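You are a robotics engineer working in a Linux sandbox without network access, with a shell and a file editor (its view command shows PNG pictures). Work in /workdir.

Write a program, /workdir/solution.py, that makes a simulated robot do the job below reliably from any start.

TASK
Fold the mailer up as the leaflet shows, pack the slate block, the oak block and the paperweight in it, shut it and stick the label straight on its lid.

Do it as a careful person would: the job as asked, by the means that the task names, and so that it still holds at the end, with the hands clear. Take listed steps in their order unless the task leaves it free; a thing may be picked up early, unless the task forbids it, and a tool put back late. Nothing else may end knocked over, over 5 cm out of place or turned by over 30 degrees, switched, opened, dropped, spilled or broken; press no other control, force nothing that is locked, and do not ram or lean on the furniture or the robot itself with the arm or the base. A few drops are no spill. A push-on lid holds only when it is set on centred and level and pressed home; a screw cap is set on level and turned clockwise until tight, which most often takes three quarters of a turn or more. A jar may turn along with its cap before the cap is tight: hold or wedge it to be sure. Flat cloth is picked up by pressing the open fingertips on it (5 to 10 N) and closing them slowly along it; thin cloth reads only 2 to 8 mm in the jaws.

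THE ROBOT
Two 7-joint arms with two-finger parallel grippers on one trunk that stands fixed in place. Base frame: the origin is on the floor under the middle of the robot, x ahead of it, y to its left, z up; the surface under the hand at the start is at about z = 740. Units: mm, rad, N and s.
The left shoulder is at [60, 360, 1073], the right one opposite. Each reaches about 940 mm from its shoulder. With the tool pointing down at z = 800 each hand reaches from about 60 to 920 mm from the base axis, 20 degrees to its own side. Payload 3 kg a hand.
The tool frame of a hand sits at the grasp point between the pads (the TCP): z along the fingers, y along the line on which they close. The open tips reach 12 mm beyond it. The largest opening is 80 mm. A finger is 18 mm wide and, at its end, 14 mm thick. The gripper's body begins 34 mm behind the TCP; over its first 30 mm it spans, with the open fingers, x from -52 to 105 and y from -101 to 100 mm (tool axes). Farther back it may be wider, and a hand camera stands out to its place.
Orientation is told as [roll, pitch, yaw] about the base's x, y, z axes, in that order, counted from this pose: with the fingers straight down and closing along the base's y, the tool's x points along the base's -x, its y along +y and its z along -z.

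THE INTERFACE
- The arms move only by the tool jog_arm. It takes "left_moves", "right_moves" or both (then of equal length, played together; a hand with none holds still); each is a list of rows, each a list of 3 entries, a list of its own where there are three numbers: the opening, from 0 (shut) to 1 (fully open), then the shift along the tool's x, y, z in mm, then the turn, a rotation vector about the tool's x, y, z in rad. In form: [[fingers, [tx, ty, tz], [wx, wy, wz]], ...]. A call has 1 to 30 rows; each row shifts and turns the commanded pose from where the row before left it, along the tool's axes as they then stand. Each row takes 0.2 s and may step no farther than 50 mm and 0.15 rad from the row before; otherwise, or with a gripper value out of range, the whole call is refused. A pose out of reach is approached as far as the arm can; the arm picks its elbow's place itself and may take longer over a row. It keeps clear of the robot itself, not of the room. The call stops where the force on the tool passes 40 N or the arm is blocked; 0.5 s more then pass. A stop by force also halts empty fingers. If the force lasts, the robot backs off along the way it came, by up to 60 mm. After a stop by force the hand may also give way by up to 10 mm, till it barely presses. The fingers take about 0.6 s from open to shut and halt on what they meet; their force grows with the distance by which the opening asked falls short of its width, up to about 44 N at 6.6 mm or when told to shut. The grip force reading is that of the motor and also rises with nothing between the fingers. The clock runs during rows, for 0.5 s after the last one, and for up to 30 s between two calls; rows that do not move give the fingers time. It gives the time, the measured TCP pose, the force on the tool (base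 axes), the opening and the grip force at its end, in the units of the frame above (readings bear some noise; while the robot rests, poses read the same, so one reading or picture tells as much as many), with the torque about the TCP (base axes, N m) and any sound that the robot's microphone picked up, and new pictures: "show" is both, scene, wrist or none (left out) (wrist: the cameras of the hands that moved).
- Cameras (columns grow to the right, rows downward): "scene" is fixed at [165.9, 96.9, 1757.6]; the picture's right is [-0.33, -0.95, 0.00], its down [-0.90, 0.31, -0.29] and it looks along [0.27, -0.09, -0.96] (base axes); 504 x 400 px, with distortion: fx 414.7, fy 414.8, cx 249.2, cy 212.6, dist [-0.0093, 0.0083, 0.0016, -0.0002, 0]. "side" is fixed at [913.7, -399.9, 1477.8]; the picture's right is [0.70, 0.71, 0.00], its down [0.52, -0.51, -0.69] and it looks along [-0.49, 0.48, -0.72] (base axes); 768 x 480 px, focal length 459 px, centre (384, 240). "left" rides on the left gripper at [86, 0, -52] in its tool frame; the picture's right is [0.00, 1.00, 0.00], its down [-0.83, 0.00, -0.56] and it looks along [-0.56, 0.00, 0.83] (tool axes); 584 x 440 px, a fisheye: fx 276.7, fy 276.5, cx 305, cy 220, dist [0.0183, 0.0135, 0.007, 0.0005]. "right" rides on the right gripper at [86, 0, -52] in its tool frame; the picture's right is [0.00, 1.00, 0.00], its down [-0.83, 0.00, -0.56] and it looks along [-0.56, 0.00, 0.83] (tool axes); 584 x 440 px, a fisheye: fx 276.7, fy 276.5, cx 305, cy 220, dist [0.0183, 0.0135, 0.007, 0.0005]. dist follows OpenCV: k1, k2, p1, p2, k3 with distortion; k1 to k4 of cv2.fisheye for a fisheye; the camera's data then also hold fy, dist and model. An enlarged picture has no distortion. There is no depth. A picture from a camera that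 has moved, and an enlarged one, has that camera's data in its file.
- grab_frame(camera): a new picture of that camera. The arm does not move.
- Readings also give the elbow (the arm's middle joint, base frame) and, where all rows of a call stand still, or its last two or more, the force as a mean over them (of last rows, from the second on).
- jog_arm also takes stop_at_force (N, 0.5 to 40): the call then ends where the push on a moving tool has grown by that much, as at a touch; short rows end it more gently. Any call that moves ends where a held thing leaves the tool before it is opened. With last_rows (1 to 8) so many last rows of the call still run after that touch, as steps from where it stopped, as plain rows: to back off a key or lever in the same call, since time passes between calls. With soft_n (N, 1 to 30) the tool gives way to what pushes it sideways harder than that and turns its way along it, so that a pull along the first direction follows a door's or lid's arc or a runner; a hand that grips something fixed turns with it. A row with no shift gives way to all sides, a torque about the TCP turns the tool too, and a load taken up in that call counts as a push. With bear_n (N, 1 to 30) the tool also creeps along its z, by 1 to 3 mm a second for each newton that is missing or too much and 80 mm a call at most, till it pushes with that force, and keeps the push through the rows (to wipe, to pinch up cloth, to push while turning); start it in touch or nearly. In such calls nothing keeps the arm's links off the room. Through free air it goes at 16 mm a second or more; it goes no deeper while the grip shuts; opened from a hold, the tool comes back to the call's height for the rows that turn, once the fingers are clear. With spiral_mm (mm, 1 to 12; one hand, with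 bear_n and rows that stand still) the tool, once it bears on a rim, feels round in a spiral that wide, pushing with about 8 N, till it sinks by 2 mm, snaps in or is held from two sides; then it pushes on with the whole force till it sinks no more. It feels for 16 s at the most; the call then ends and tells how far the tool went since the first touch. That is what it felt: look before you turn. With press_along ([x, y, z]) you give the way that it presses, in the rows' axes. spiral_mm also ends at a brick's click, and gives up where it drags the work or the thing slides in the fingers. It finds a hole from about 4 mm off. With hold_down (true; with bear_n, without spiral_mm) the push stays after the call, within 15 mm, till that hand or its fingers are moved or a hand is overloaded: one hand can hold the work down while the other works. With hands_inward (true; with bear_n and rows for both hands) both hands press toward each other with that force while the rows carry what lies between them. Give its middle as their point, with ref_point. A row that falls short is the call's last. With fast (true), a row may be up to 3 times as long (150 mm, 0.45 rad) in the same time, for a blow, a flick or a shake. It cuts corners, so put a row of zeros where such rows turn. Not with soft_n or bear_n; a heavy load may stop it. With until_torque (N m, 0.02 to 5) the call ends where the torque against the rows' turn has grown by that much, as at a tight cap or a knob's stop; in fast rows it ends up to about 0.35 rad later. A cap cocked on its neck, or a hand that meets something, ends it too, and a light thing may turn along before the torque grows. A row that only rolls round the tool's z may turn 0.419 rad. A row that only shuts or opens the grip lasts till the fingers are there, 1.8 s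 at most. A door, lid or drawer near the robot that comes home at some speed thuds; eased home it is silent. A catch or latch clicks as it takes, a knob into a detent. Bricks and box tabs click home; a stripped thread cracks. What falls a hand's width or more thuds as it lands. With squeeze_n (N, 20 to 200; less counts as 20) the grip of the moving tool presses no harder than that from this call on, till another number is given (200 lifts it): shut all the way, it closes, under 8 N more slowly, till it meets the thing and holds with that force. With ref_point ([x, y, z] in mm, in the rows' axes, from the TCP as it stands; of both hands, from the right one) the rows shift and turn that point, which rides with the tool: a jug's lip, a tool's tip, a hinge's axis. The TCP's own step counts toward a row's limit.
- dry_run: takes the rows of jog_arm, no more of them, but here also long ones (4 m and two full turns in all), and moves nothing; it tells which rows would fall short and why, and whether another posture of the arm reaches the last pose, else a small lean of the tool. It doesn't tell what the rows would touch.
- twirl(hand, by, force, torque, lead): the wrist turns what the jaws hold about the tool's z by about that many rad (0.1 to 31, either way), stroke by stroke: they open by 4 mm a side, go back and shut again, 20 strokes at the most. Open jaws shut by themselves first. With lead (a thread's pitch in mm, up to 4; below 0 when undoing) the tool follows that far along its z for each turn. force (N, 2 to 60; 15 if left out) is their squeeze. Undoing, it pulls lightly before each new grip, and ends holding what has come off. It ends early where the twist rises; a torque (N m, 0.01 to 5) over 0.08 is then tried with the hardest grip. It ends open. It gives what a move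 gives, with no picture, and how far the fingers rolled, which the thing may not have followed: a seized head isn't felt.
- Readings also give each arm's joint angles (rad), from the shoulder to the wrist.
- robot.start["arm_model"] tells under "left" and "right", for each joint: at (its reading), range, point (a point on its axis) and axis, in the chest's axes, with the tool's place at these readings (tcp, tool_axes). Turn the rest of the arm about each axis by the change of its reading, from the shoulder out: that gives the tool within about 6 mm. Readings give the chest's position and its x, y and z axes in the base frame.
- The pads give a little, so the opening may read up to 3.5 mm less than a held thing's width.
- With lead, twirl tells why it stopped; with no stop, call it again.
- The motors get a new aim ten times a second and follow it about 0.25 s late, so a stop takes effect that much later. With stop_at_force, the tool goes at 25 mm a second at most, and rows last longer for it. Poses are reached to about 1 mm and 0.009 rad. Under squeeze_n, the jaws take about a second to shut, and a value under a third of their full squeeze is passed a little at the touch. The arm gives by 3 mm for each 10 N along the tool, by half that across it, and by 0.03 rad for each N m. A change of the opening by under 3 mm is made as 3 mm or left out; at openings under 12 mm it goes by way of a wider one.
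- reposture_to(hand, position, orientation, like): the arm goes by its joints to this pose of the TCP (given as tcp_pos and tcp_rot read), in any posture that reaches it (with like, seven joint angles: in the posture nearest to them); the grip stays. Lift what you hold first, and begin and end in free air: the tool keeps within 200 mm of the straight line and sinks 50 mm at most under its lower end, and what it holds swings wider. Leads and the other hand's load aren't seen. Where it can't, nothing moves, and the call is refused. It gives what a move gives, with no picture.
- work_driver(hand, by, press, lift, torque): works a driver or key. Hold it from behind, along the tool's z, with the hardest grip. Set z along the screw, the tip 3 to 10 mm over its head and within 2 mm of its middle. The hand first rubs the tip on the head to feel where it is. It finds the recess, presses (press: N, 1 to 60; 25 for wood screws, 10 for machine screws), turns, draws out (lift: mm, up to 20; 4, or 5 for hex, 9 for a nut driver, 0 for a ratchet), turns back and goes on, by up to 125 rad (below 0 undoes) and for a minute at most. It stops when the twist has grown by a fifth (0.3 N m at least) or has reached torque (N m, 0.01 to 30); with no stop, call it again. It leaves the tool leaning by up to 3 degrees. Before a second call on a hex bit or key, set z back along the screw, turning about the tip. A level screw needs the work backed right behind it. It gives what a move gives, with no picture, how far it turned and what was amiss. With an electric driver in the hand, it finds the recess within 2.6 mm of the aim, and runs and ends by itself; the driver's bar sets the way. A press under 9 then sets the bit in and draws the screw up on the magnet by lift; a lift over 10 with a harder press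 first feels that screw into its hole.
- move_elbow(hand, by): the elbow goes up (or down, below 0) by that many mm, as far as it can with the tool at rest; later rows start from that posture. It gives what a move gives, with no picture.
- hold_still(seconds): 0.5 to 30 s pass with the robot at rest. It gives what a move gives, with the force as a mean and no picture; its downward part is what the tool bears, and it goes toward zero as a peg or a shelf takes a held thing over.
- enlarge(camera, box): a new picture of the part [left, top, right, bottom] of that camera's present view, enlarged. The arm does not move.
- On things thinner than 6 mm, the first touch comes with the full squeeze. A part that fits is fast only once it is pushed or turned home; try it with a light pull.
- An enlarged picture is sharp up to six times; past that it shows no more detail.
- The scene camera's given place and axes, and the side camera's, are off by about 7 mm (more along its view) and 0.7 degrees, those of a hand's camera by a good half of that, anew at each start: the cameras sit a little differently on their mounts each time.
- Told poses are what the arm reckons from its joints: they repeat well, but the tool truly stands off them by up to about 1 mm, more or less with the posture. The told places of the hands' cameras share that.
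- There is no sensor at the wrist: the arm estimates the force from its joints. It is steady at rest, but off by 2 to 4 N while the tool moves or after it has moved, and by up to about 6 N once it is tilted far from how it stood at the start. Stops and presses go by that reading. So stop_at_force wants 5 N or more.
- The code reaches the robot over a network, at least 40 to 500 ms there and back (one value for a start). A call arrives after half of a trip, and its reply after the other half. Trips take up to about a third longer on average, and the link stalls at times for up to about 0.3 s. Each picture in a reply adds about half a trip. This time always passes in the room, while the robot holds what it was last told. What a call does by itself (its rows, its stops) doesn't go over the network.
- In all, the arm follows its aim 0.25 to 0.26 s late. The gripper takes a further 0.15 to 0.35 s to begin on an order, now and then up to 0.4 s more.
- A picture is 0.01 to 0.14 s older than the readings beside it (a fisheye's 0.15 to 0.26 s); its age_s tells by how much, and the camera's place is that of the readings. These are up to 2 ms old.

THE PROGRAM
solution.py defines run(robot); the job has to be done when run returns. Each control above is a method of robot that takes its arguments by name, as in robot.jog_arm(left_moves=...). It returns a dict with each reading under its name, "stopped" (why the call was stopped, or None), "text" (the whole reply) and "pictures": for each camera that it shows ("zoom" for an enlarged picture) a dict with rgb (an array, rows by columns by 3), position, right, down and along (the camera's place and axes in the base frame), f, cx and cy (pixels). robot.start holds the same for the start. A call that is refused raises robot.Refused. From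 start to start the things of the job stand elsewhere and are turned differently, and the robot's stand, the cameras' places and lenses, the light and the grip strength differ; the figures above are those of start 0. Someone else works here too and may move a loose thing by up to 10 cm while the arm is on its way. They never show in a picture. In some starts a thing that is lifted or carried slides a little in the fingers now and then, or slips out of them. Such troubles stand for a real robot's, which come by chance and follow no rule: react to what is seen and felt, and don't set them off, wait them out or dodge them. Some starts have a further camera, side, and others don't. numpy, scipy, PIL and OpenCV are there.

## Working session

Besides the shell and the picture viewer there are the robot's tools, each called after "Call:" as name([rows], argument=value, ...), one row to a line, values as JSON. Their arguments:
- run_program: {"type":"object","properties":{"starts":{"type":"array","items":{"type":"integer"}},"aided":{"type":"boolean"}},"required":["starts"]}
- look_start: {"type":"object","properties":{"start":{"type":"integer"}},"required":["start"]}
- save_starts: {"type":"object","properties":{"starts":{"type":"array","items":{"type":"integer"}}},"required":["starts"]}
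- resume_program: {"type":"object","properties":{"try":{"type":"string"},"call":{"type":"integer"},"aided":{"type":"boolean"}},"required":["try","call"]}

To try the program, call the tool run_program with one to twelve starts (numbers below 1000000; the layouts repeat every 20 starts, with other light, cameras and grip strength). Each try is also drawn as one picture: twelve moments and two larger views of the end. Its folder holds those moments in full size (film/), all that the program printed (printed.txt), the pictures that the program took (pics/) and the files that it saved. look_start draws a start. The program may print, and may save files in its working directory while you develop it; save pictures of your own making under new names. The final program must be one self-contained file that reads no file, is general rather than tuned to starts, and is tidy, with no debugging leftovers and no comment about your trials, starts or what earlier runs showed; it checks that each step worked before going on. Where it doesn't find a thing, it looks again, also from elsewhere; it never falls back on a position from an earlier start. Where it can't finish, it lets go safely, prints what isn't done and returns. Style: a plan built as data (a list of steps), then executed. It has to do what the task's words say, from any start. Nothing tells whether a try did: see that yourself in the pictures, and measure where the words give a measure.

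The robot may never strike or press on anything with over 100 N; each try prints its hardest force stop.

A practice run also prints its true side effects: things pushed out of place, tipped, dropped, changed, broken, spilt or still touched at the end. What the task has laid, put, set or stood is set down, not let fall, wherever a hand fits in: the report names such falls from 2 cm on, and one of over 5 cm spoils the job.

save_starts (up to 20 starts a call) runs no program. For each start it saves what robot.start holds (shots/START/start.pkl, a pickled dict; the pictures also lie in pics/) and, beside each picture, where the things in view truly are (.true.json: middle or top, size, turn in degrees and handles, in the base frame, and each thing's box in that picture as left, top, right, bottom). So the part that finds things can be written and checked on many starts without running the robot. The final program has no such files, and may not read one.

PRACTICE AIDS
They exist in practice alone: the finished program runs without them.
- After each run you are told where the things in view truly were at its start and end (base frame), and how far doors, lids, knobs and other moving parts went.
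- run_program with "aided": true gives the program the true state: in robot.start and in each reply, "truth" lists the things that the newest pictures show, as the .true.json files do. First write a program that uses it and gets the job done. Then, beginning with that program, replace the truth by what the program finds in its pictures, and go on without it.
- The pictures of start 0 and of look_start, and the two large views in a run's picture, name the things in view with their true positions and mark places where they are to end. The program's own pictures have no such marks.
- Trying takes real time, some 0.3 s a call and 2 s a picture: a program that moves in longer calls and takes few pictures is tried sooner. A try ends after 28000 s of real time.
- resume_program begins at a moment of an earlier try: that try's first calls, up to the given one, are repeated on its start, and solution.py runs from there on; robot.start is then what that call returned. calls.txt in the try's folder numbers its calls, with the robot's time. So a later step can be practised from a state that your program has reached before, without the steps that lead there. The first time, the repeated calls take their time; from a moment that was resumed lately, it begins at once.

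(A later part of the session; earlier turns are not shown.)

```bash
cd /workdir && ls -la . src tmp | head -150
```

```text
.:
total 128
drwxr-xr-x  9 agent agent  4096 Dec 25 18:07 .
drwxr-xr-x 22 root  root   4096 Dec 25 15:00 ..
-rw-r--r--  1 agent agent  3839 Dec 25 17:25 chk.py
-rwxr-xr-x  1 agent agent    88 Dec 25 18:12 exp.sh
-rw-r--r--  1 agent agent  2234 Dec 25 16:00 fake.py
-rw-r--r--  1 agent agent  3074 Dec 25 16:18 kin.py
-rw-r--r--  1 agent agent  4356 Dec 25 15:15 lib.py
drwxr-xr-x  3 agent agent  4096 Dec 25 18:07 old
drwxr-xr-x  2 agent agent  4096 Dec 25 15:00 pics
drwxr-xr-x 62 agent agent  4096 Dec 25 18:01 runs
drwxr-xr-x 22 agent agent  4096 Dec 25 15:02 shots
-rw-r--r--  1 agent agent 51763 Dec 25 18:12 solution.py
drwxr-xr-x  2 agent agent  4096 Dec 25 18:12 src
drwxr-xr-x  3 agent agent  4096 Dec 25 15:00 start0
drwxr-xr-x  2 agent agent  4096 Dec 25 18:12 tmp
-rw-r--r--  1 agent agent  1698 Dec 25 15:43 vis0.py

src:
total 60
drwxr-xr-x 2 agent agent  4096 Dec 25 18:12 .
drwxr-xr-x 9 agent agent  4096 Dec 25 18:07 ..
-rw-r--r-- 1 agent agent  6722 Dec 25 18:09 10_geo.py
-rw-r--r-- 1 agent agent  5754 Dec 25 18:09 15_model.py
-rw-r--r-- 1 agent agent  7765 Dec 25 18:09 20_steps.py
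-rw-r--r-- 1 agent agent  3244 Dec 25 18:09 25_arms.py
-rw-r--r-- 1 agent agent 17195 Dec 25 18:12 40_folds.py
-rw-r--r-- 1 agent agent  2115 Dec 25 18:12 60_job.py

tmp:
total 13656
drwxr-xr-x 2 agent agent    4096 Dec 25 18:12 .
drwxr-xr-x 9 agent agent    4096 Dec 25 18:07 ..
-rw-r--r-- 1 agent agent 1195134 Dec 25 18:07 a.png
-rw-r--r-- 1 agent agent  620668 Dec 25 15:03 b.png
-rw-r--r-- 1 agent agent    9960 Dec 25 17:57 base.py
-rw-r--r-- 1 agent agent    1690 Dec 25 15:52 d1.py
-rw-r--r-- 1 agent agent     626 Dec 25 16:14 d2.py
-rw-r--r-- 1 agent agent     701 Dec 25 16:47 d3.py
-rw-r--r-- 1 agent agent     764 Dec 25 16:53 d4.py
-rw-r--r-- 1 agent agent     835 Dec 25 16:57 d5.py
-rw-r--r-- 1 agent agent     464 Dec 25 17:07 d6.py
-rw-r--r-- 1 agent agent    1458 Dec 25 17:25 d7.py
-rw-r--r-- 1 agent agent    1416 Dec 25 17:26 d8.py
-rw-r--r-- 1 agent agent     698 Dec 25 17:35 d9.py
-rw-r--r-- 1 agent agent    1388 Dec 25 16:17 dev.py
-rw-r--r-- 1 agent agent    8297 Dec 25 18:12 dev2.py
-rw-r--r-- 1 agent agent    1502 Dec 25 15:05 e1.py
-rw-r--r-- 1 agent agent    3842 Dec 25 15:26 e10.py
-rw-r--r-- 1 agent agent    2016 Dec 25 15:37 e11.py
-rw-r--r-- 1 agent agent    1135 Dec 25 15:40 e12.py
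-rw-r--r-- 1 agent agent    4548 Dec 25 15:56 e13.py
-rw-r--r-- 1 agent agent      54 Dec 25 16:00 e14.py
-rw-r--r-- 1 agent agent     554 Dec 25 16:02 e15.py
-rw-r--r-- 1 agent agent      38 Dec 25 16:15 e16.py
-rw-r--r-- 1 agent agent    1777 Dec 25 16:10 e17.py
-rw-r--r-- 1 agent agent    1322 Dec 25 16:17 e18.py
-rw-r--r-- 1 agent agent      56 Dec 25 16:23 e19.py
-rw-r--r-- 1 agent agent    1388 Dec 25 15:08 e2.py
-rw-r--r-- 1 agent agent    2105 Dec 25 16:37 e20.py
-rw-r--r-- 1 agent agent     807 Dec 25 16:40 e21.py
-rw-r--r-- 1 agent agent    2318 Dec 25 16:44 e22.py
-rw-r--r-- 1 agent agent    1966 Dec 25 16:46 e23.py
-rw-r--r-- 1 agent agent     197 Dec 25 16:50 e24.py
-rw-r--r-- 1 agent agent     112 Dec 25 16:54 e25.py
-rw-r--r-- 1 agent agent     120 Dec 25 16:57 e26.py
-rw-r--r-- 1 agent agent     423 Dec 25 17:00 e27.py
-rw-r--r-- 1 agent agent    1233 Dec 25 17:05 e28.py
-rw-r--r-- 1 agent agent     823 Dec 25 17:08 e29.py
-rw-r--r-- 1 agent agent    1424 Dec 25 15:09 e3.py
-rw-r--r-- 1 agent agent     476 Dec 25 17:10 e30.py
-rw-r--r-- 1 agent agent     699 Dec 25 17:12 e31.py
-rw-r--r-- 1 agent agent     827 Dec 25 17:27 e32.py
-rw-r--r-- 1 agent agent     528 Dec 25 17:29 e33.py
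-rw-r--r-- 1 agent agent    1481 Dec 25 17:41 e34.py
-rw-r--r-- 1 agent agent     432 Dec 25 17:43 e35.py
-rw-r--r-- 1 agent agent    1124 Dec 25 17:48 e36.py
-rw-r--r-- 1 agent agent     392 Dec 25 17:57 e37.py
-rw-r--r-- 1 agent agent     139 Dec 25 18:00 e38.py
-rw-r--r-- 1 agent agent     671 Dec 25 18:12 e39.py
-rw-r--r-- 1 agent agent    1751 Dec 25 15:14 e4.py
-rw-r--r-- 1 agent agent    1421 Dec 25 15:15 e5.py
-rw-r--r-- 1 agent agent    2154 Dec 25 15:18 e6.py
-rw-r--r-- 1 agent agent    1687 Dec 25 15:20 e7.py
-rw-r--r-- 1 agent agent    1858 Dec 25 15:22 e8.py
-rw-r--r-- 1 agent agent    2323 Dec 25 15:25 e9.py
-rw-r--r-- 1 agent agent    1693 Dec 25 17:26 ears.py
-rw-r--r-- 1 agent agent    1912 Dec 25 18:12 fake2.py
-rw-r--r-- 1 agent agent    2887 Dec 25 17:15 flap.py
-rw-r--r-- 1 agent agent     809 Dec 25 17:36 g.py
-rw-r--r-- 1 agent agent     825 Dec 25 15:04 geo.py
-rw-r--r-- 1 agent agent     610 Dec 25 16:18 k1.py
-rw-r--r-- 1 agent agent    2580 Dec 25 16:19 k2.py
-rw-r--r-- 1 agent agent     552 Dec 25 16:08 layouts.py
-rw-r--r-- 1 agent agent    3531 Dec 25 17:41 lid.py
-rw-r--r-- 1 agent agent    4341 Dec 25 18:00 lid2.py
-rw-r--r-- 1 agent agent     620 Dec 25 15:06 m.py
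-rw-r--r-- 1 agent agent    1484 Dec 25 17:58 pack.py
-rw-r--r-- 1 agent agent 5940128 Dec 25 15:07 rect.npy
-rw-r--r-- 1 agent agent    1367 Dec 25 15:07 rect.py
-rw-r--r-- 1 agent agent     981 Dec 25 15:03 sheet.py
-rw-r--r-- 1 agent agent 3582168 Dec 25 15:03 sheet0.png
-rw-r--r-- 1 agent agent 2338140 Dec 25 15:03 sheet1.png
```

```bash
cd /workdir && cat src/10_geo.py src/15_model.py
```

```text
from collections import namedtuple
from itertools import product

import cv2
import numpy as np
from scipy.optimize import least_squares
from scipy.spatial import cKDTree
from scipy.spatial.transform import Rotation

X, Y, Z = np.eye(3)
HANDS = ('left', 'right')
TABLE = 740.
FULL = 80.                      # the jaws' largest opening
DOWN = np.diag([-1., 1., -1.])  # the tool's axes at zero roll, pitch and yaw


class Setback(Exception):
    """A step did not do what it was meant to do."""


# ================================================================ geometry
# Lengths are in mm and angles in degrees. A pose is (position, tool axes, opening of the jaws).

def vec(*v):
    return np.array(v, float)


def unit(v):
    return np.asarray(v, float) / np.linalg.norm(v)


def cross_matrix(v):
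    return np.array([[0, -v[2], v[1]], [v[2], 0, -v[0]], [-v[1], v[0], 0]])


def rot(axis, degrees):
    K, angle = cross_matrix(unit(axis)), np.radians(degrees)
    return np.eye(3) + np.sin(angle) * K + (1 - np.cos(angle)) * K @ K


def wrapped(angle, period=360):
    return (angle + period / 2) % period - period / 2


def attitude(camera, lean=0., towards=0.):
    """Tool axes of a hand that points down with its camera at the bearing `camera`, and then has
    its wrist leant by `lean` towards the bearing `towards` (counted from x to y)."""
    return rot(rot(Z, towards) @ Y, lean) @ rot(Z, camera + 180) @ DOWN


def shifted(pose, x=0., y=0., z=0.):
    return pose[0] + vec(x, y, z), pose[1], pose[2]


def backed(pose, distance):
    return pose[0] - distance * pose[1][:, 2], pose[1], pose[2]


def opened(pose, opening):
    return pose[0], pose[1], opening


def mirrored(pose):
    return pose[0] * (-1, 1, 1), np.diag([-1, 1, 1]) @ pose[1] @ np.diag([1, -1, 1]), pose[2]


class Place:
    """Where a thing stands on the table. With side = -1, poses in its frame are mirrored in x."""

    def __init__(self, x, y, yaw, side=1):
        self.x, self.y, self.yaw, self.side = x, y, yaw, side
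        self.origin, self.axes = vec(x, y, TABLE), rot(Z, yaw) * (side, 1, 1)

    def seen_from(self, side):
        return Place(self.x, self.y, self.yaw, side)

    def points(self, local):
        return self.origin + np.asarray(local) @ self.axes.T

    def local(self, points):
        return (np.asarray(points) - self.origin) @ self.axes

    def pose(self, local):
        return self.points(local[0]), self.axes @ local[1] * (1, self.side, 1), local[2]

    def local_pose(self, pose):
        return self.local(pose[0]), self.axes.T @ pose[1] * (1, self.side, 1), pose[2]

    def towards(self, other, share):
        return Place(self.x + share * (other.x - self.x), self.y + share * (other.y - self.y),
                     self.yaw + share * wrapped(other.yaw - self.yaw), self.side)

    def distance(self, other):
        return np.hypot(other.x - self.x, other.y - self.y)


BASE = Place(0, 0, 0)


# ---------------------------------------------------------------- the fingers

def finger_towards(R, direction):
    return 1 if R[:, 1] @ direction > 0 else -1


def support(R, points, push):
    """How far ahead, along `push`, the foremost of these points of the tool lies."""
    return (np.array(points, float) @ R.T @ push).max() * push


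def tip_at(point, push, R, opening=0., finger=0):
    """The pose whose fingertip (+1 or -1; 0 for both) pushes on a face at `point`."""
    ys = (finger * opening / 2, finger * (opening / 2 + 14)) if finger else (-opening / 2 - 14, opening / 2 + 14)
    corners = np.array([(x, y, 12.) for x in (-8.7, 8.7) for y in ys])
    middle = corners.mean(0)
    return point - support(R, corners - middle, push) - R @ middle, R, opening


# ---------------------------------------------------------------- the mailer
# Its frame: x along the long walls, y towards the lid, z up from the table.

BOARD = 3.
FRONT_EDGE, LID_EDGE, TUCK_EDGE, FLAP_EDGE = -118.3, 218., 280., 232.5


def make_panels():
    """name: (parent, a point on the crease, the crease's axis, the outline on the flat blank)"""
    def whole(*half):
        return list(half) + [(-x, y) for x, y in half[::-1]]

    panels = {
        'floor': (None, (0, 0), X, whole((93.3, -51.5), (93.3, 51.5))),
        'front': ('floor', (0, -51.5), -X, whole((90, -51.5), (90, -118.3), (11, -118.3), (9, -112.5), (4, -108.3))),
        'back': ('floor', (0, 51.5), X, whole((90, 51.5), (90, 118.3))),
        'lid': ('back', (0, 118.3), X, whole((82, 118.3), (82, 218))),
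        'tuck': ('lid', (0, 218), X, whole((77.5, 218), (77.5, 260), (74, 270), (62, 279), (53, 280))),
    }
    ear = [(90, 54.7), (132.5, 54.7), (137.5, 59.5), (137.5, 100), (112, 115), (90, 115.5)]
    wing = [(82, 121), (96, 126), (108, 132), (119, 141), (130, 153), (140, 165.5), (140, 192), (82, 213)]
    for s in (1, -1):
        for name, parent, crease, outline in (
                ('front ear', 'front', 90, [(x, -y) for x, y in ear]),
                ('back ear', 'back', 90, ear),
                ('outer', 'floor', 93.3, [(93.3, -53), (160.3, -53), (160.3, 53), (93.3, 53)]),
                ('rim', ('outer', s), 160.3, [(160.3, -50), (167.1, -50), (167.1, 50), (160.3, 50)]),
                ('inner', ('rim', s), 167.1, [(167.1, -48.5), (232.5, -45.3), (232.5, 45.3), (167.1, 48.5)]),
                ('wing', 'lid', 82, wing)):
            panels[name, s] = (parent, (s * crease, 0), -s * Y, [(s * x, y) for x, y in outline])
    return panels


PANELS = make_panels()


def panel_frame(name, angles):
    """(R, t) that takes points of the flat blank on this panel to where they are once folded."""
    parent, point, axis, _ = PANELS[name]
    if parent is None:
        return np.eye(3), np.zeros(3)
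    R, t = panel_frame(parent, angles)
    if not angles.get(name):
        return R, t
    turn, pivot = rot(axis, angles[name]), vec(*point, BOARD / 2)
    return R @ turn, t + R @ (pivot - turn @ pivot)


def on_panel(name, angles, x, y, z=0.):
    R, t = panel_frame(name, angles)
    return t + R @ vec(x, y, z)


def panel_normal(name, angles):
    return panel_frame(name, angles)[0][:, 2]


def along_outline(outline, spacing):
    corners = np.array(outline, float)
    return np.vstack([np.linspace(a, b, 1 + int(np.linalg.norm(b - a) / spacing), endpoint=False)
                      for a, b in zip(corners, np.roll(corners, -1, 0))])


def mailer_points(angles):
    """A coarse cloud of points on the mailer, in its own frame."""
    clouds = []
    for name, (_, _, _, outline) in PANELS.items():
        R, t = panel_frame(name, angles)
        flat = along_outline(outline, 35)
        clouds.append(np.c_[flat, np.full(len(flat), BOARD / 2)] @ R.T + t)
    return np.vstack(clouds)


# ================================================================ a model of the arms and the room

class Linkage:
    """Kinematics of one arm, for many postures (rows of joint angles) at a time."""

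    # Balls that cover the hand, in the tool's frame: x, y, z and radius.
    HAND = np.array([(0, 0, z, 46) for z in (-245, -210, -175, -140)]
                    + [(0, y, -62, 28) for y in np.linspace(-75, 75, 7)]
                    + [(93, 0, -60, 20), (74, 0, -73, 14), (54, 0, -87, 14), (-32, 0, -62, 22)]
                    + [(0, y, z, 14) for y in (-47, 47) for z in (-2, -22)], float)

    def __init__(self, start, hand):
        model, chest = start['arm_model'][hand], vec(*start['chest position'])
        self.at, self.range = np.array(model['at']), np.array(model['range'])
        self.points = np.array(model['point']) + chest
        self.axes = np.array([unit(axis) for axis in model['axis']])
        self.crosses = [cross_matrix(axis) for axis in self.axes]
        self.tcp, self.tool = np.array(model['tcp']) + chest, np.array(model['tool_axes']).T
        self.rest = vec(0, -.3, 0, 2.55, 0, .87, 0)
        self.seeds = np.random.default_rng(0).uniform([-2, -1.2, -2.4, 1.2, -2, 0, -3], [2, 1.2, 2.4, 2.8, 2, 2.4, 1.5], (70, 7))

    def forward(self, q):
        R, t = np.tile(np.eye(3), (len(q), 1, 1)), np.zeros((len(q), 3))
        points, axes = np.empty((2, len(q), 7, 3))
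        sines, cosines = np.sin(q - self.at)[:, :, None, None], np.cos(q - self.at)[:, :, None, None]
        for i, K in enumerate(self.crosses):
            points[:, i], axes[:, i] = R @ self.points[i] + t, R @ self.axes[i]
            R = R @ (np.eye(3) + sines[:, i] * K + (1 - cosines[:, i]) * (K @ K))
            t = points[:, i] - R @ self.points[i]
        return R @ self.tcp + t, R @ self.tool, points, axes

    def follow(self, q, p, R, rounds=2):
        """The postures after the least change that takes the tool to a pose, and how far they miss it."""
        for _ in range(rounds):
            tcp, tool, points, axes = self.forward(q)
            error = np.c_[(p - tcp) / 300, Rotation.from_matrix(R @ tool.transpose(0, 2, 1)).as_rotvec()]
            J = np.concatenate([np.cross(axes, tcp[:, None] - points) / 300, axes], 2)
            change = (J @ np.linalg.solve(J.transpose(0, 2, 1) @ J + 1e-3 * np.eye(6), error[:, :, None]))[:, :, 0]
            q = q + change / np.maximum(1, abs(change).max(1, keepdims=True) / .5)
        return q, 300 * np.linalg.norm(error, axis=1)

    def postures(self, p, R, known):
        """Postures of many kinds that reach a pose, the one next to `known` first."""
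        q = np.vstack([known, self.rest, self.seeds])
        for _ in range(24):
            q, miss = self.follow(np.clip(q, *self.range.T), p, R, 1)
        found = []
        for candidate in q[(miss < 2) & (self.slack(q) > .05)]:
            if all(abs(candidate - other).max() > .25 for other in found):
                found.append(candidate)
        return np.array(found).reshape(-1, 7)

    def slack(self, q):
        """How far the joints are from their ends, and the elbow from being straight (rad)."""
        return np.minimum(np.minimum(q - self.range[:, 0], self.range[:, 1] - q).min(-1), q[..., 3] - .55)

    def balls(self, q):
        """Balls (x, y, z, radius) that cover the arm: 7 on its pillar and upper arm, 17 on the forearm, then the hand."""
        tcp, tool, points, axes = self.forward(q)
        shoulder, elbow, wrist, hub = points[:, 1], points[:, 3], points[:, 4], axes[:, 5]
        back = axes[:, 4] * np.sign((axes[:, 4] * (elbow - wrist)).sum(1, keepdims=True))
        rods = [(shoulder - 280 * Z, shoulder, 75, 4), (.7 * shoulder + .3 * points[:, 2], points[:, 2], 62, 3),
                (elbow - 55 * axes[:, 3], elbow + 55 * axes[:, 3], 58, 3), (wrist + 210 * back, elbow, 60, 4),
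                (wrist + 90 * hub + 30 * back, wrist + 50 * hub + 200 * back, 36, 5),
                (wrist, wrist + 80 * hub, 52, 3), (wrist, tcp - 207 * tool[:, :, 2], 48, 2)]
        centres = [np.linspace(a, b, count, axis=1) for a, b, _, count in rods]
        centres.append(tcp[:, None] + self.HAND[:, :3] @ tool.transpose(0, 2, 1))
        radii = np.r_[np.repeat([rod[2] for rod in rods], [rod[3] for rod in rods]), self.HAND[:, 3]]
        return np.dstack([np.concatenate(centres, 1), np.broadcast_to(radii, (len(q), len(radii)))])


UPPER_ARM, FOREARM, ARM, HAND = slice(0, 7), slice(7, 24), slice(0, 24), slice(24, None)


def gap(a, b):
    """The least gap between two sets of balls, for each posture."""
    squares = (a[..., :, None, :3] - b[..., None, :, :3]) ** 2
    return (np.sqrt(squares.sum(-1)) - a[..., :, None, 3] - b[..., None, :, 3]).min((-1, -2))


def gap_between_arms(a, b):
    """How near the hands come to each other is settled by the poses, so it is left out."""
    return np.minimum(gap(a[..., ARM, :], b), gap(a[..., HAND, :], b[..., ARM, :]))


def clearance(balls, boxes):
    """The least gap between balls and upright boxes (place, lower corner, upper corner)."""
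    least = np.full(balls.shape[:-2], 999.)
    for place, lower, upper in boxes:
        local = place.local(balls[..., :3])
        beyond = np.maximum(np.subtract(lower, local), local - upper)
        outside = np.linalg.norm(np.maximum(beyond, 0), axis=-1) + np.minimum(beyond.max(-1), 0)
        least = np.minimum(least, (outside - balls[..., 3]).min(-1))
    return least


def cloud_clearance(balls, cloud):
    gaps = np.full(balls.shape[:-1], 999.)
    near = np.linalg.norm(np.maximum(np.maximum(cloud.mins - balls[..., :3], balls[..., :3] - cloud.maxes), 0), axis=-1) < 130
    gaps[near] = cloud.query(balls[near][:, :3])[0] - balls[near][:, 3]
    return gaps.min(-1)
```

```bash
cd /workdir && cat src/20_steps.py src/25_arms.py src/60_job.py
```

```text
# ================================================================ the steps that plans are made of

Within = namedtuple('Within', 'place')              # the poses of the next steps are in this frame
Reach = namedtuple('Reach', 'hand pose height')     # up to that height, across in a chosen posture, and down
Move = namedtuple('Move', 'paths speed options')    # {hand: poses} in step, at `speed` mm a row
Touch = namedtuple('Touch', 'hand pose')            # feels for the height of what lies under the pose
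Press = namedtuple('Press', 'hand force')           # bears down with this force
Wait = namedtuple('Wait', 'seconds')
Call = namedtuple('Call', 'function')               # function(job) senses, corrects or raises Setback


def move(hand, poses, speed, **options):
    return Move({hand: poses if isinstance(poses, list) else [poses]}, speed, options)


def raised_to(pose, height):
    return vec(*pose[0][:2], max(pose[0][2], TABLE + height)), pose[1], pose[2]


def in_step(now, paths, length, angle):
    """Cuts the paths of one hand or both into rows: a list of {hand: pose}."""
    rows, now = [], {hand: now[hand] for hand in paths}
    for i in range(max(map(len, paths.values()))):
        goals = {hand: path[min(i, len(path) - 1)] for hand, path in paths.items()}
        twists = {hand: Rotation.from_matrix(now[hand][1].T @ goal[1]).as_rotvec() for hand, goal in goals.items()}
        count = max(max(np.linalg.norm(goals[hand][0] - now[hand][0]) / length, np.linalg.norm(twists[hand]) / angle)
                    for hand in goals)
        count = max(1, int(np.ceil(count - 1e-6)))
        for share in np.arange(1, count + 1) / count:
            rows.append({hand: (now[hand][0] + share * (goal[0] - now[hand][0]),
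                                now[hand][1] @ Rotation.from_rotvec(share * twists[hand]).as_matrix(), goal[2])
                         for hand, goal in goals.items()})
        now = goals
    return rows


class Rehearsal:
    """Plays steps on the model of the arms. Chooses the posture in which each Reach arrives, and
    tells the least margin (mm) that is then kept to the room, the other arm and the joints' ends."""

    ENOUGH = 45.

    def __init__(self, steps, aims):
        self.frames, self.legs = [dict(aims)], [[hand, None, 0] for hand in HANDS]
        place, now = BASE, dict(aims)
        for index, step in enumerate(steps):
            if isinstance(step, Within):
                place = step.place
            elif isinstance(step, Move):
                self.play(now, {hand: [place.pose(pose) for pose in path] for hand, path in step.paths.items()})
            elif isinstance(step, Touch):
                self.play(now, {step.hand: [place.pose(step.pose)]})
            elif isinstance(step, Reach):
                goal = place.pose(step.pose)
                self.play(now, {step.hand: [raised_to(now[step.hand], step.height)]})
                self.frames.append(dict(now))
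                now[step.hand] = raised_to(goal, step.height)
                self.legs.append([step.hand, index, len(self.frames)])
                self.frames.append(dict(now))
                self.play(now, {step.hand: [goal]})
        self.frames.append(dict(now))

    def play(self, now, paths):
        for row in in_step(now, paths, 50, .2):
            now.update(row)
            last = self.frames[-1]
            if any(np.linalg.norm(now[h][0] - last[h][0]) > 22 or abs(now[h][1] - last[h][1]).max() > .1 for h in row):
                self.frames.append(dict(now))

    def hand_balls(self):
        poses = {id(pose): pose for hand, index, first in self.legs if index is not None
                 for pose in self.poses_of(hand, first)}.values()
        return np.vstack([np.c_[p + Linkage.HAND[:, :3] @ R.T, Linkage.HAND[:, 3]] for p, R, _ in poses])

    def poses_of(self, hand, first):
        end = min([start for h, _, start in self.legs if h == hand and start > first] + [len(self.frames)])
        return [frame[hand] for frame in self.frames[first:end]]

    @staticmethod
    def own_margin(linkage, q, boxes, cloud, with_hand=False):
        balls = linkage.balls(q.reshape(-1, 7)).reshape(*q.shape[:-1], -1, 4)
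        outer = balls[..., FOREARM.start:, :] if with_hand else balls[..., FOREARM, :]
        margins = [200 * linkage.slack(q), clearance(outer, boxes), cloud_clearance(outer, cloud),
                   (outer[..., 2] - outer[..., 3]).min(-1) - TABLE,
                   gap(balls[..., UPPER_ARM, :], balls[..., FOREARM.stop - 5:, :]) - 20]
        return np.min(margins, (0, 1)), balls

    def try_leg(self, linkage, starts, poses, boxes, cloud):
        """The best few of these postures: their margins, and their joints and balls at each pose."""
        q, track, strain, last = starts, [], np.zeros(len(starts)), None
        for pose in poses:
            if pose is not last:
                after, miss = linkage.follow(q, *pose[:2])
                strain = np.maximum(strain, np.maximum(abs(after - q).max(1) / .7, miss / 25))
                q, last = after, pose
                track.append(q)
        margins, balls = self.own_margin(linkage, np.array(track), boxes, cloud)
        margins = np.minimum(margins, 80 * (1 - strain))
        times = np.cumsum([a is not b for a, b in zip(poses, [None] + poses)]) - 1
        best = np.argsort(abs(starts - linkage.rest)[:, :6].sum(1) - np.minimum(margins, self.ENOUGH))[:12]
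        return margins[best], np.array(track)[times][:, best], balls[times][:, best]

    def choose(self, linkages, joints, boxes, cloud, at_least=-np.inf):
        """Returns the margin, and the posture for each Reach by its place in the list of steps."""
        options, balls = [], {hand: np.zeros((len(self.frames), HAND.start + len(Linkage.HAND), 4)) for hand in HANDS}
        for hand, index, first in self.legs:
            poses, linkage = self.poses_of(hand, first), linkages[hand]
            starts = joints[hand][None] if index is None else linkage.postures(*poses[0][:2], joints[hand])
            if not len(starts):
                return -999., None
            options.append(self.try_leg(linkage, starts, poses, boxes, cloud))
            if index is not None and options[-1][0].max() < at_least:
                return options[-1][0].max(), None
            balls[hand][first:first + len(poses)] = options[-1][2][:, 0]
        for _ in range(2):
            least, postures, now = np.inf, {}, dict(joints)
            for (hand, index, first), (margins, track, swept) in zip(self.legs, options):
                other = balls[HANDS[hand == 'left']][first:first + len(track), None]
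                margins, effort = np.minimum(margins, gap_between_arms(swept, other).min(0) - 15), 0
                if index is not None:
                    way = np.linspace(now[hand], track[0], 7)
                    free, passing = self.own_margin(linkages[hand], way[1:-1], boxes, cloud, with_hand=True)
                    tcps = linkages[hand].forward(way.reshape(-1, 7))[0].reshape(7, -1, 3)
                    astray = np.linalg.norm(tcps - np.linspace(tcps[0], tcps[-1], 7), axis=2).max(0)
                    margins = np.min([margins, free, gap(passing, other[:1]).min(0) - 15, 220 - astray], 0)
                    effort = abs(track[0] - now[hand]).sum(1) + abs(track[0] - linkages[hand].rest)[:, :6].sum(1)
                best = np.argmax(np.minimum(margins, self.ENOUGH) - effort)
                postures[index], now[hand] = track[0, best], track[-1, best]
                balls[hand][first:first + len(track)] = swept[:, best]
                if index is not None or len(track) > 1 and abs(track[-1] - track[0]).max() > .3:
                    least = min(least, margins[best])
        return least, postures


# ================================================================ moving the arms

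class Arms:
    """Moves the hands through poses given in the base frame, and keeps the latest readings."""

    def __init__(self, robot):
        self.robot, self.last = robot, robot.start
        self.aim = {hand: (*self.pose(hand), FULL if self.width(hand) > 78 else self.width(hand)) for hand in HANDS}
        self.heard = ''

    def pose(self, hand):
        return vec(*self.last[hand + '_tcp_pos']), Rotation.from_euler('xyz', self.last[hand + '_tcp_rot']).as_matrix() @ DOWN

    def push(self, hand):
        return -vec(*self.last[hand + '_wrist_force'])

    def width(self, hand):
        return self.last[hand + '_gripper_width']

    def joints(self):
        return {hand: vec(*self.last[hand + '_joint angles']) for hand in HANDS}

    def call(self, name, **arguments):
        try:
            self.last = getattr(self.robot, name)(**arguments)
        except self.robot.Refused as refusal:
            raise Setback(f'{name} was refused: {refusal}')
        self.heard += ' '.join(line for line in self.last['text'].split('\n') if 'heard' in line)

    def take_pose_as_aim(self, *hands):
        for hand in hands:
            self.aim[hand] = (*self.pose(hand), self.aim[hand][2])

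    def go(self, paths, speed=45., turn=.145, **options):
        """Plays the paths. Returns whether a touch that was asked for ended them."""
        rows = in_step(self.aim, paths, speed, turn)
        while rows:
            moves = {hand + '_moves': [] for hand in paths}
            for row in rows[:30]:
                for hand, (p, R, opening) in row.items():
                    start, axes, _ = self.aim[hand]
                    moves[hand + '_moves'].append([float(np.clip(opening / FULL, 0, 1)), (axes.T @ (p - start)).tolist(),
                                                   Rotation.from_matrix(axes.T @ R).as_rotvec().tolist()])
                self.aim.update(row)
            self.call('jog_arm', **moves, **options)
            stop = self.last['stopped']
            if stop or 'out of reach' in self.last['text']:
                self.take_pose_as_aim(*paths)
                if stop and 'as much as was asked' in stop:
                    return True
                if not stop or 'left the tool' not in stop:
                    raise Setback(stop or 'a pose was out of reach')
                if not all(path[-1][2] == 0 for path in paths.values()):
                    return self.go({hand: path[-1:] for hand, path in paths.items()}, speed, turn, **options)
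                raise Setback('the jaws lost what they held')
            rows = rows[30:]
        return False

    def swing(self, hand, pose, posture):
        """Goes by the joints to a pose in free air."""
        angles = Rotation.from_matrix(pose[1] @ DOWN).as_euler('xyz')
        self.call('reposture_to', hand=hand, position=pose[0].tolist(), orientation=angles.tolist(), like=posture.tolist())
        if self.last['stopped'] or np.linalg.norm(self.pose(hand)[0] - pose[0]) > 5:
            self.take_pose_as_aim(hand)
            raise Setback(self.last['stopped'] or 'a pose was not reached')
        self.aim[hand] = (*pose[:2], self.aim[hand][2])


# ================================================================ carrying plans out

class Job:
    def __init__(self, robot):
        self.arms = Arms(robot)
        self.linkages = {hand: Linkage(robot.start, hand) for hand in HANDS}
        self.frame, self.posture = BASE, None
        self.offset, self.tare = ({hand: np.zeros(3) for hand in HANDS} for _ in range(2))

    def execute(self, steps, postures):
        self.frame = BASE
        for index, step in enumerate(steps):
            self.posture = postures.get(index)
            getattr(self, type(step).__name__.lower())(*step)

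    def within(self, place):
        self.frame = place

    def reach(self, hand, pose, height):
        goal, now = self.frame.pose(pose), self.arms.aim[hand]
        self.offset[hand] = np.zeros(3)
        if now[0][2] < TABLE + height - 1:
            self.arms.go({hand: [raised_to(now, height)]})
        self.arms.swing(hand, raised_to(goal, height), self.posture)
        if goal[0][2] < TABLE + height - 1 or abs(goal[2] - now[2]) > 1:
            self.arms.go({hand: [raised_to(goal, height), goal]})

    def move(self, paths, speed, options=()):
        return self.arms.go({hand: [self.frame.pose(shifted(pose, *self.offset[hand])) for pose in path]
                             for hand, path in paths.items()}, speed, **dict(options))

    def push(self, hand):
        return self.arms.push(hand) @ self.frame.axes

    def touch(self, hand, pose):
        self.tare[hand] = self.push(hand)
        if not self.move({hand: [shifted(pose, z=-8)]}, 2.5, {'stop_at_force': 5}):
            raise Setback(f'the {hand} hand felt nothing under it')
        self.offset[hand][2] = self.frame.local(self.arms.pose(hand)[0])[2] - pose[0][2]

    def press(self, hand, force):
        for _ in range(3):
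            lack = force - self.push(hand) @ -Z
            if lack > 3:
                self.arms.go({hand: [shifted(self.arms.aim[hand], z=-min(lack / 2.8, 7))]}, 2)

    def wait(self, seconds):
        self.arms.call('hold_still', seconds=seconds)

    def call(self, function):
        function(self)
```

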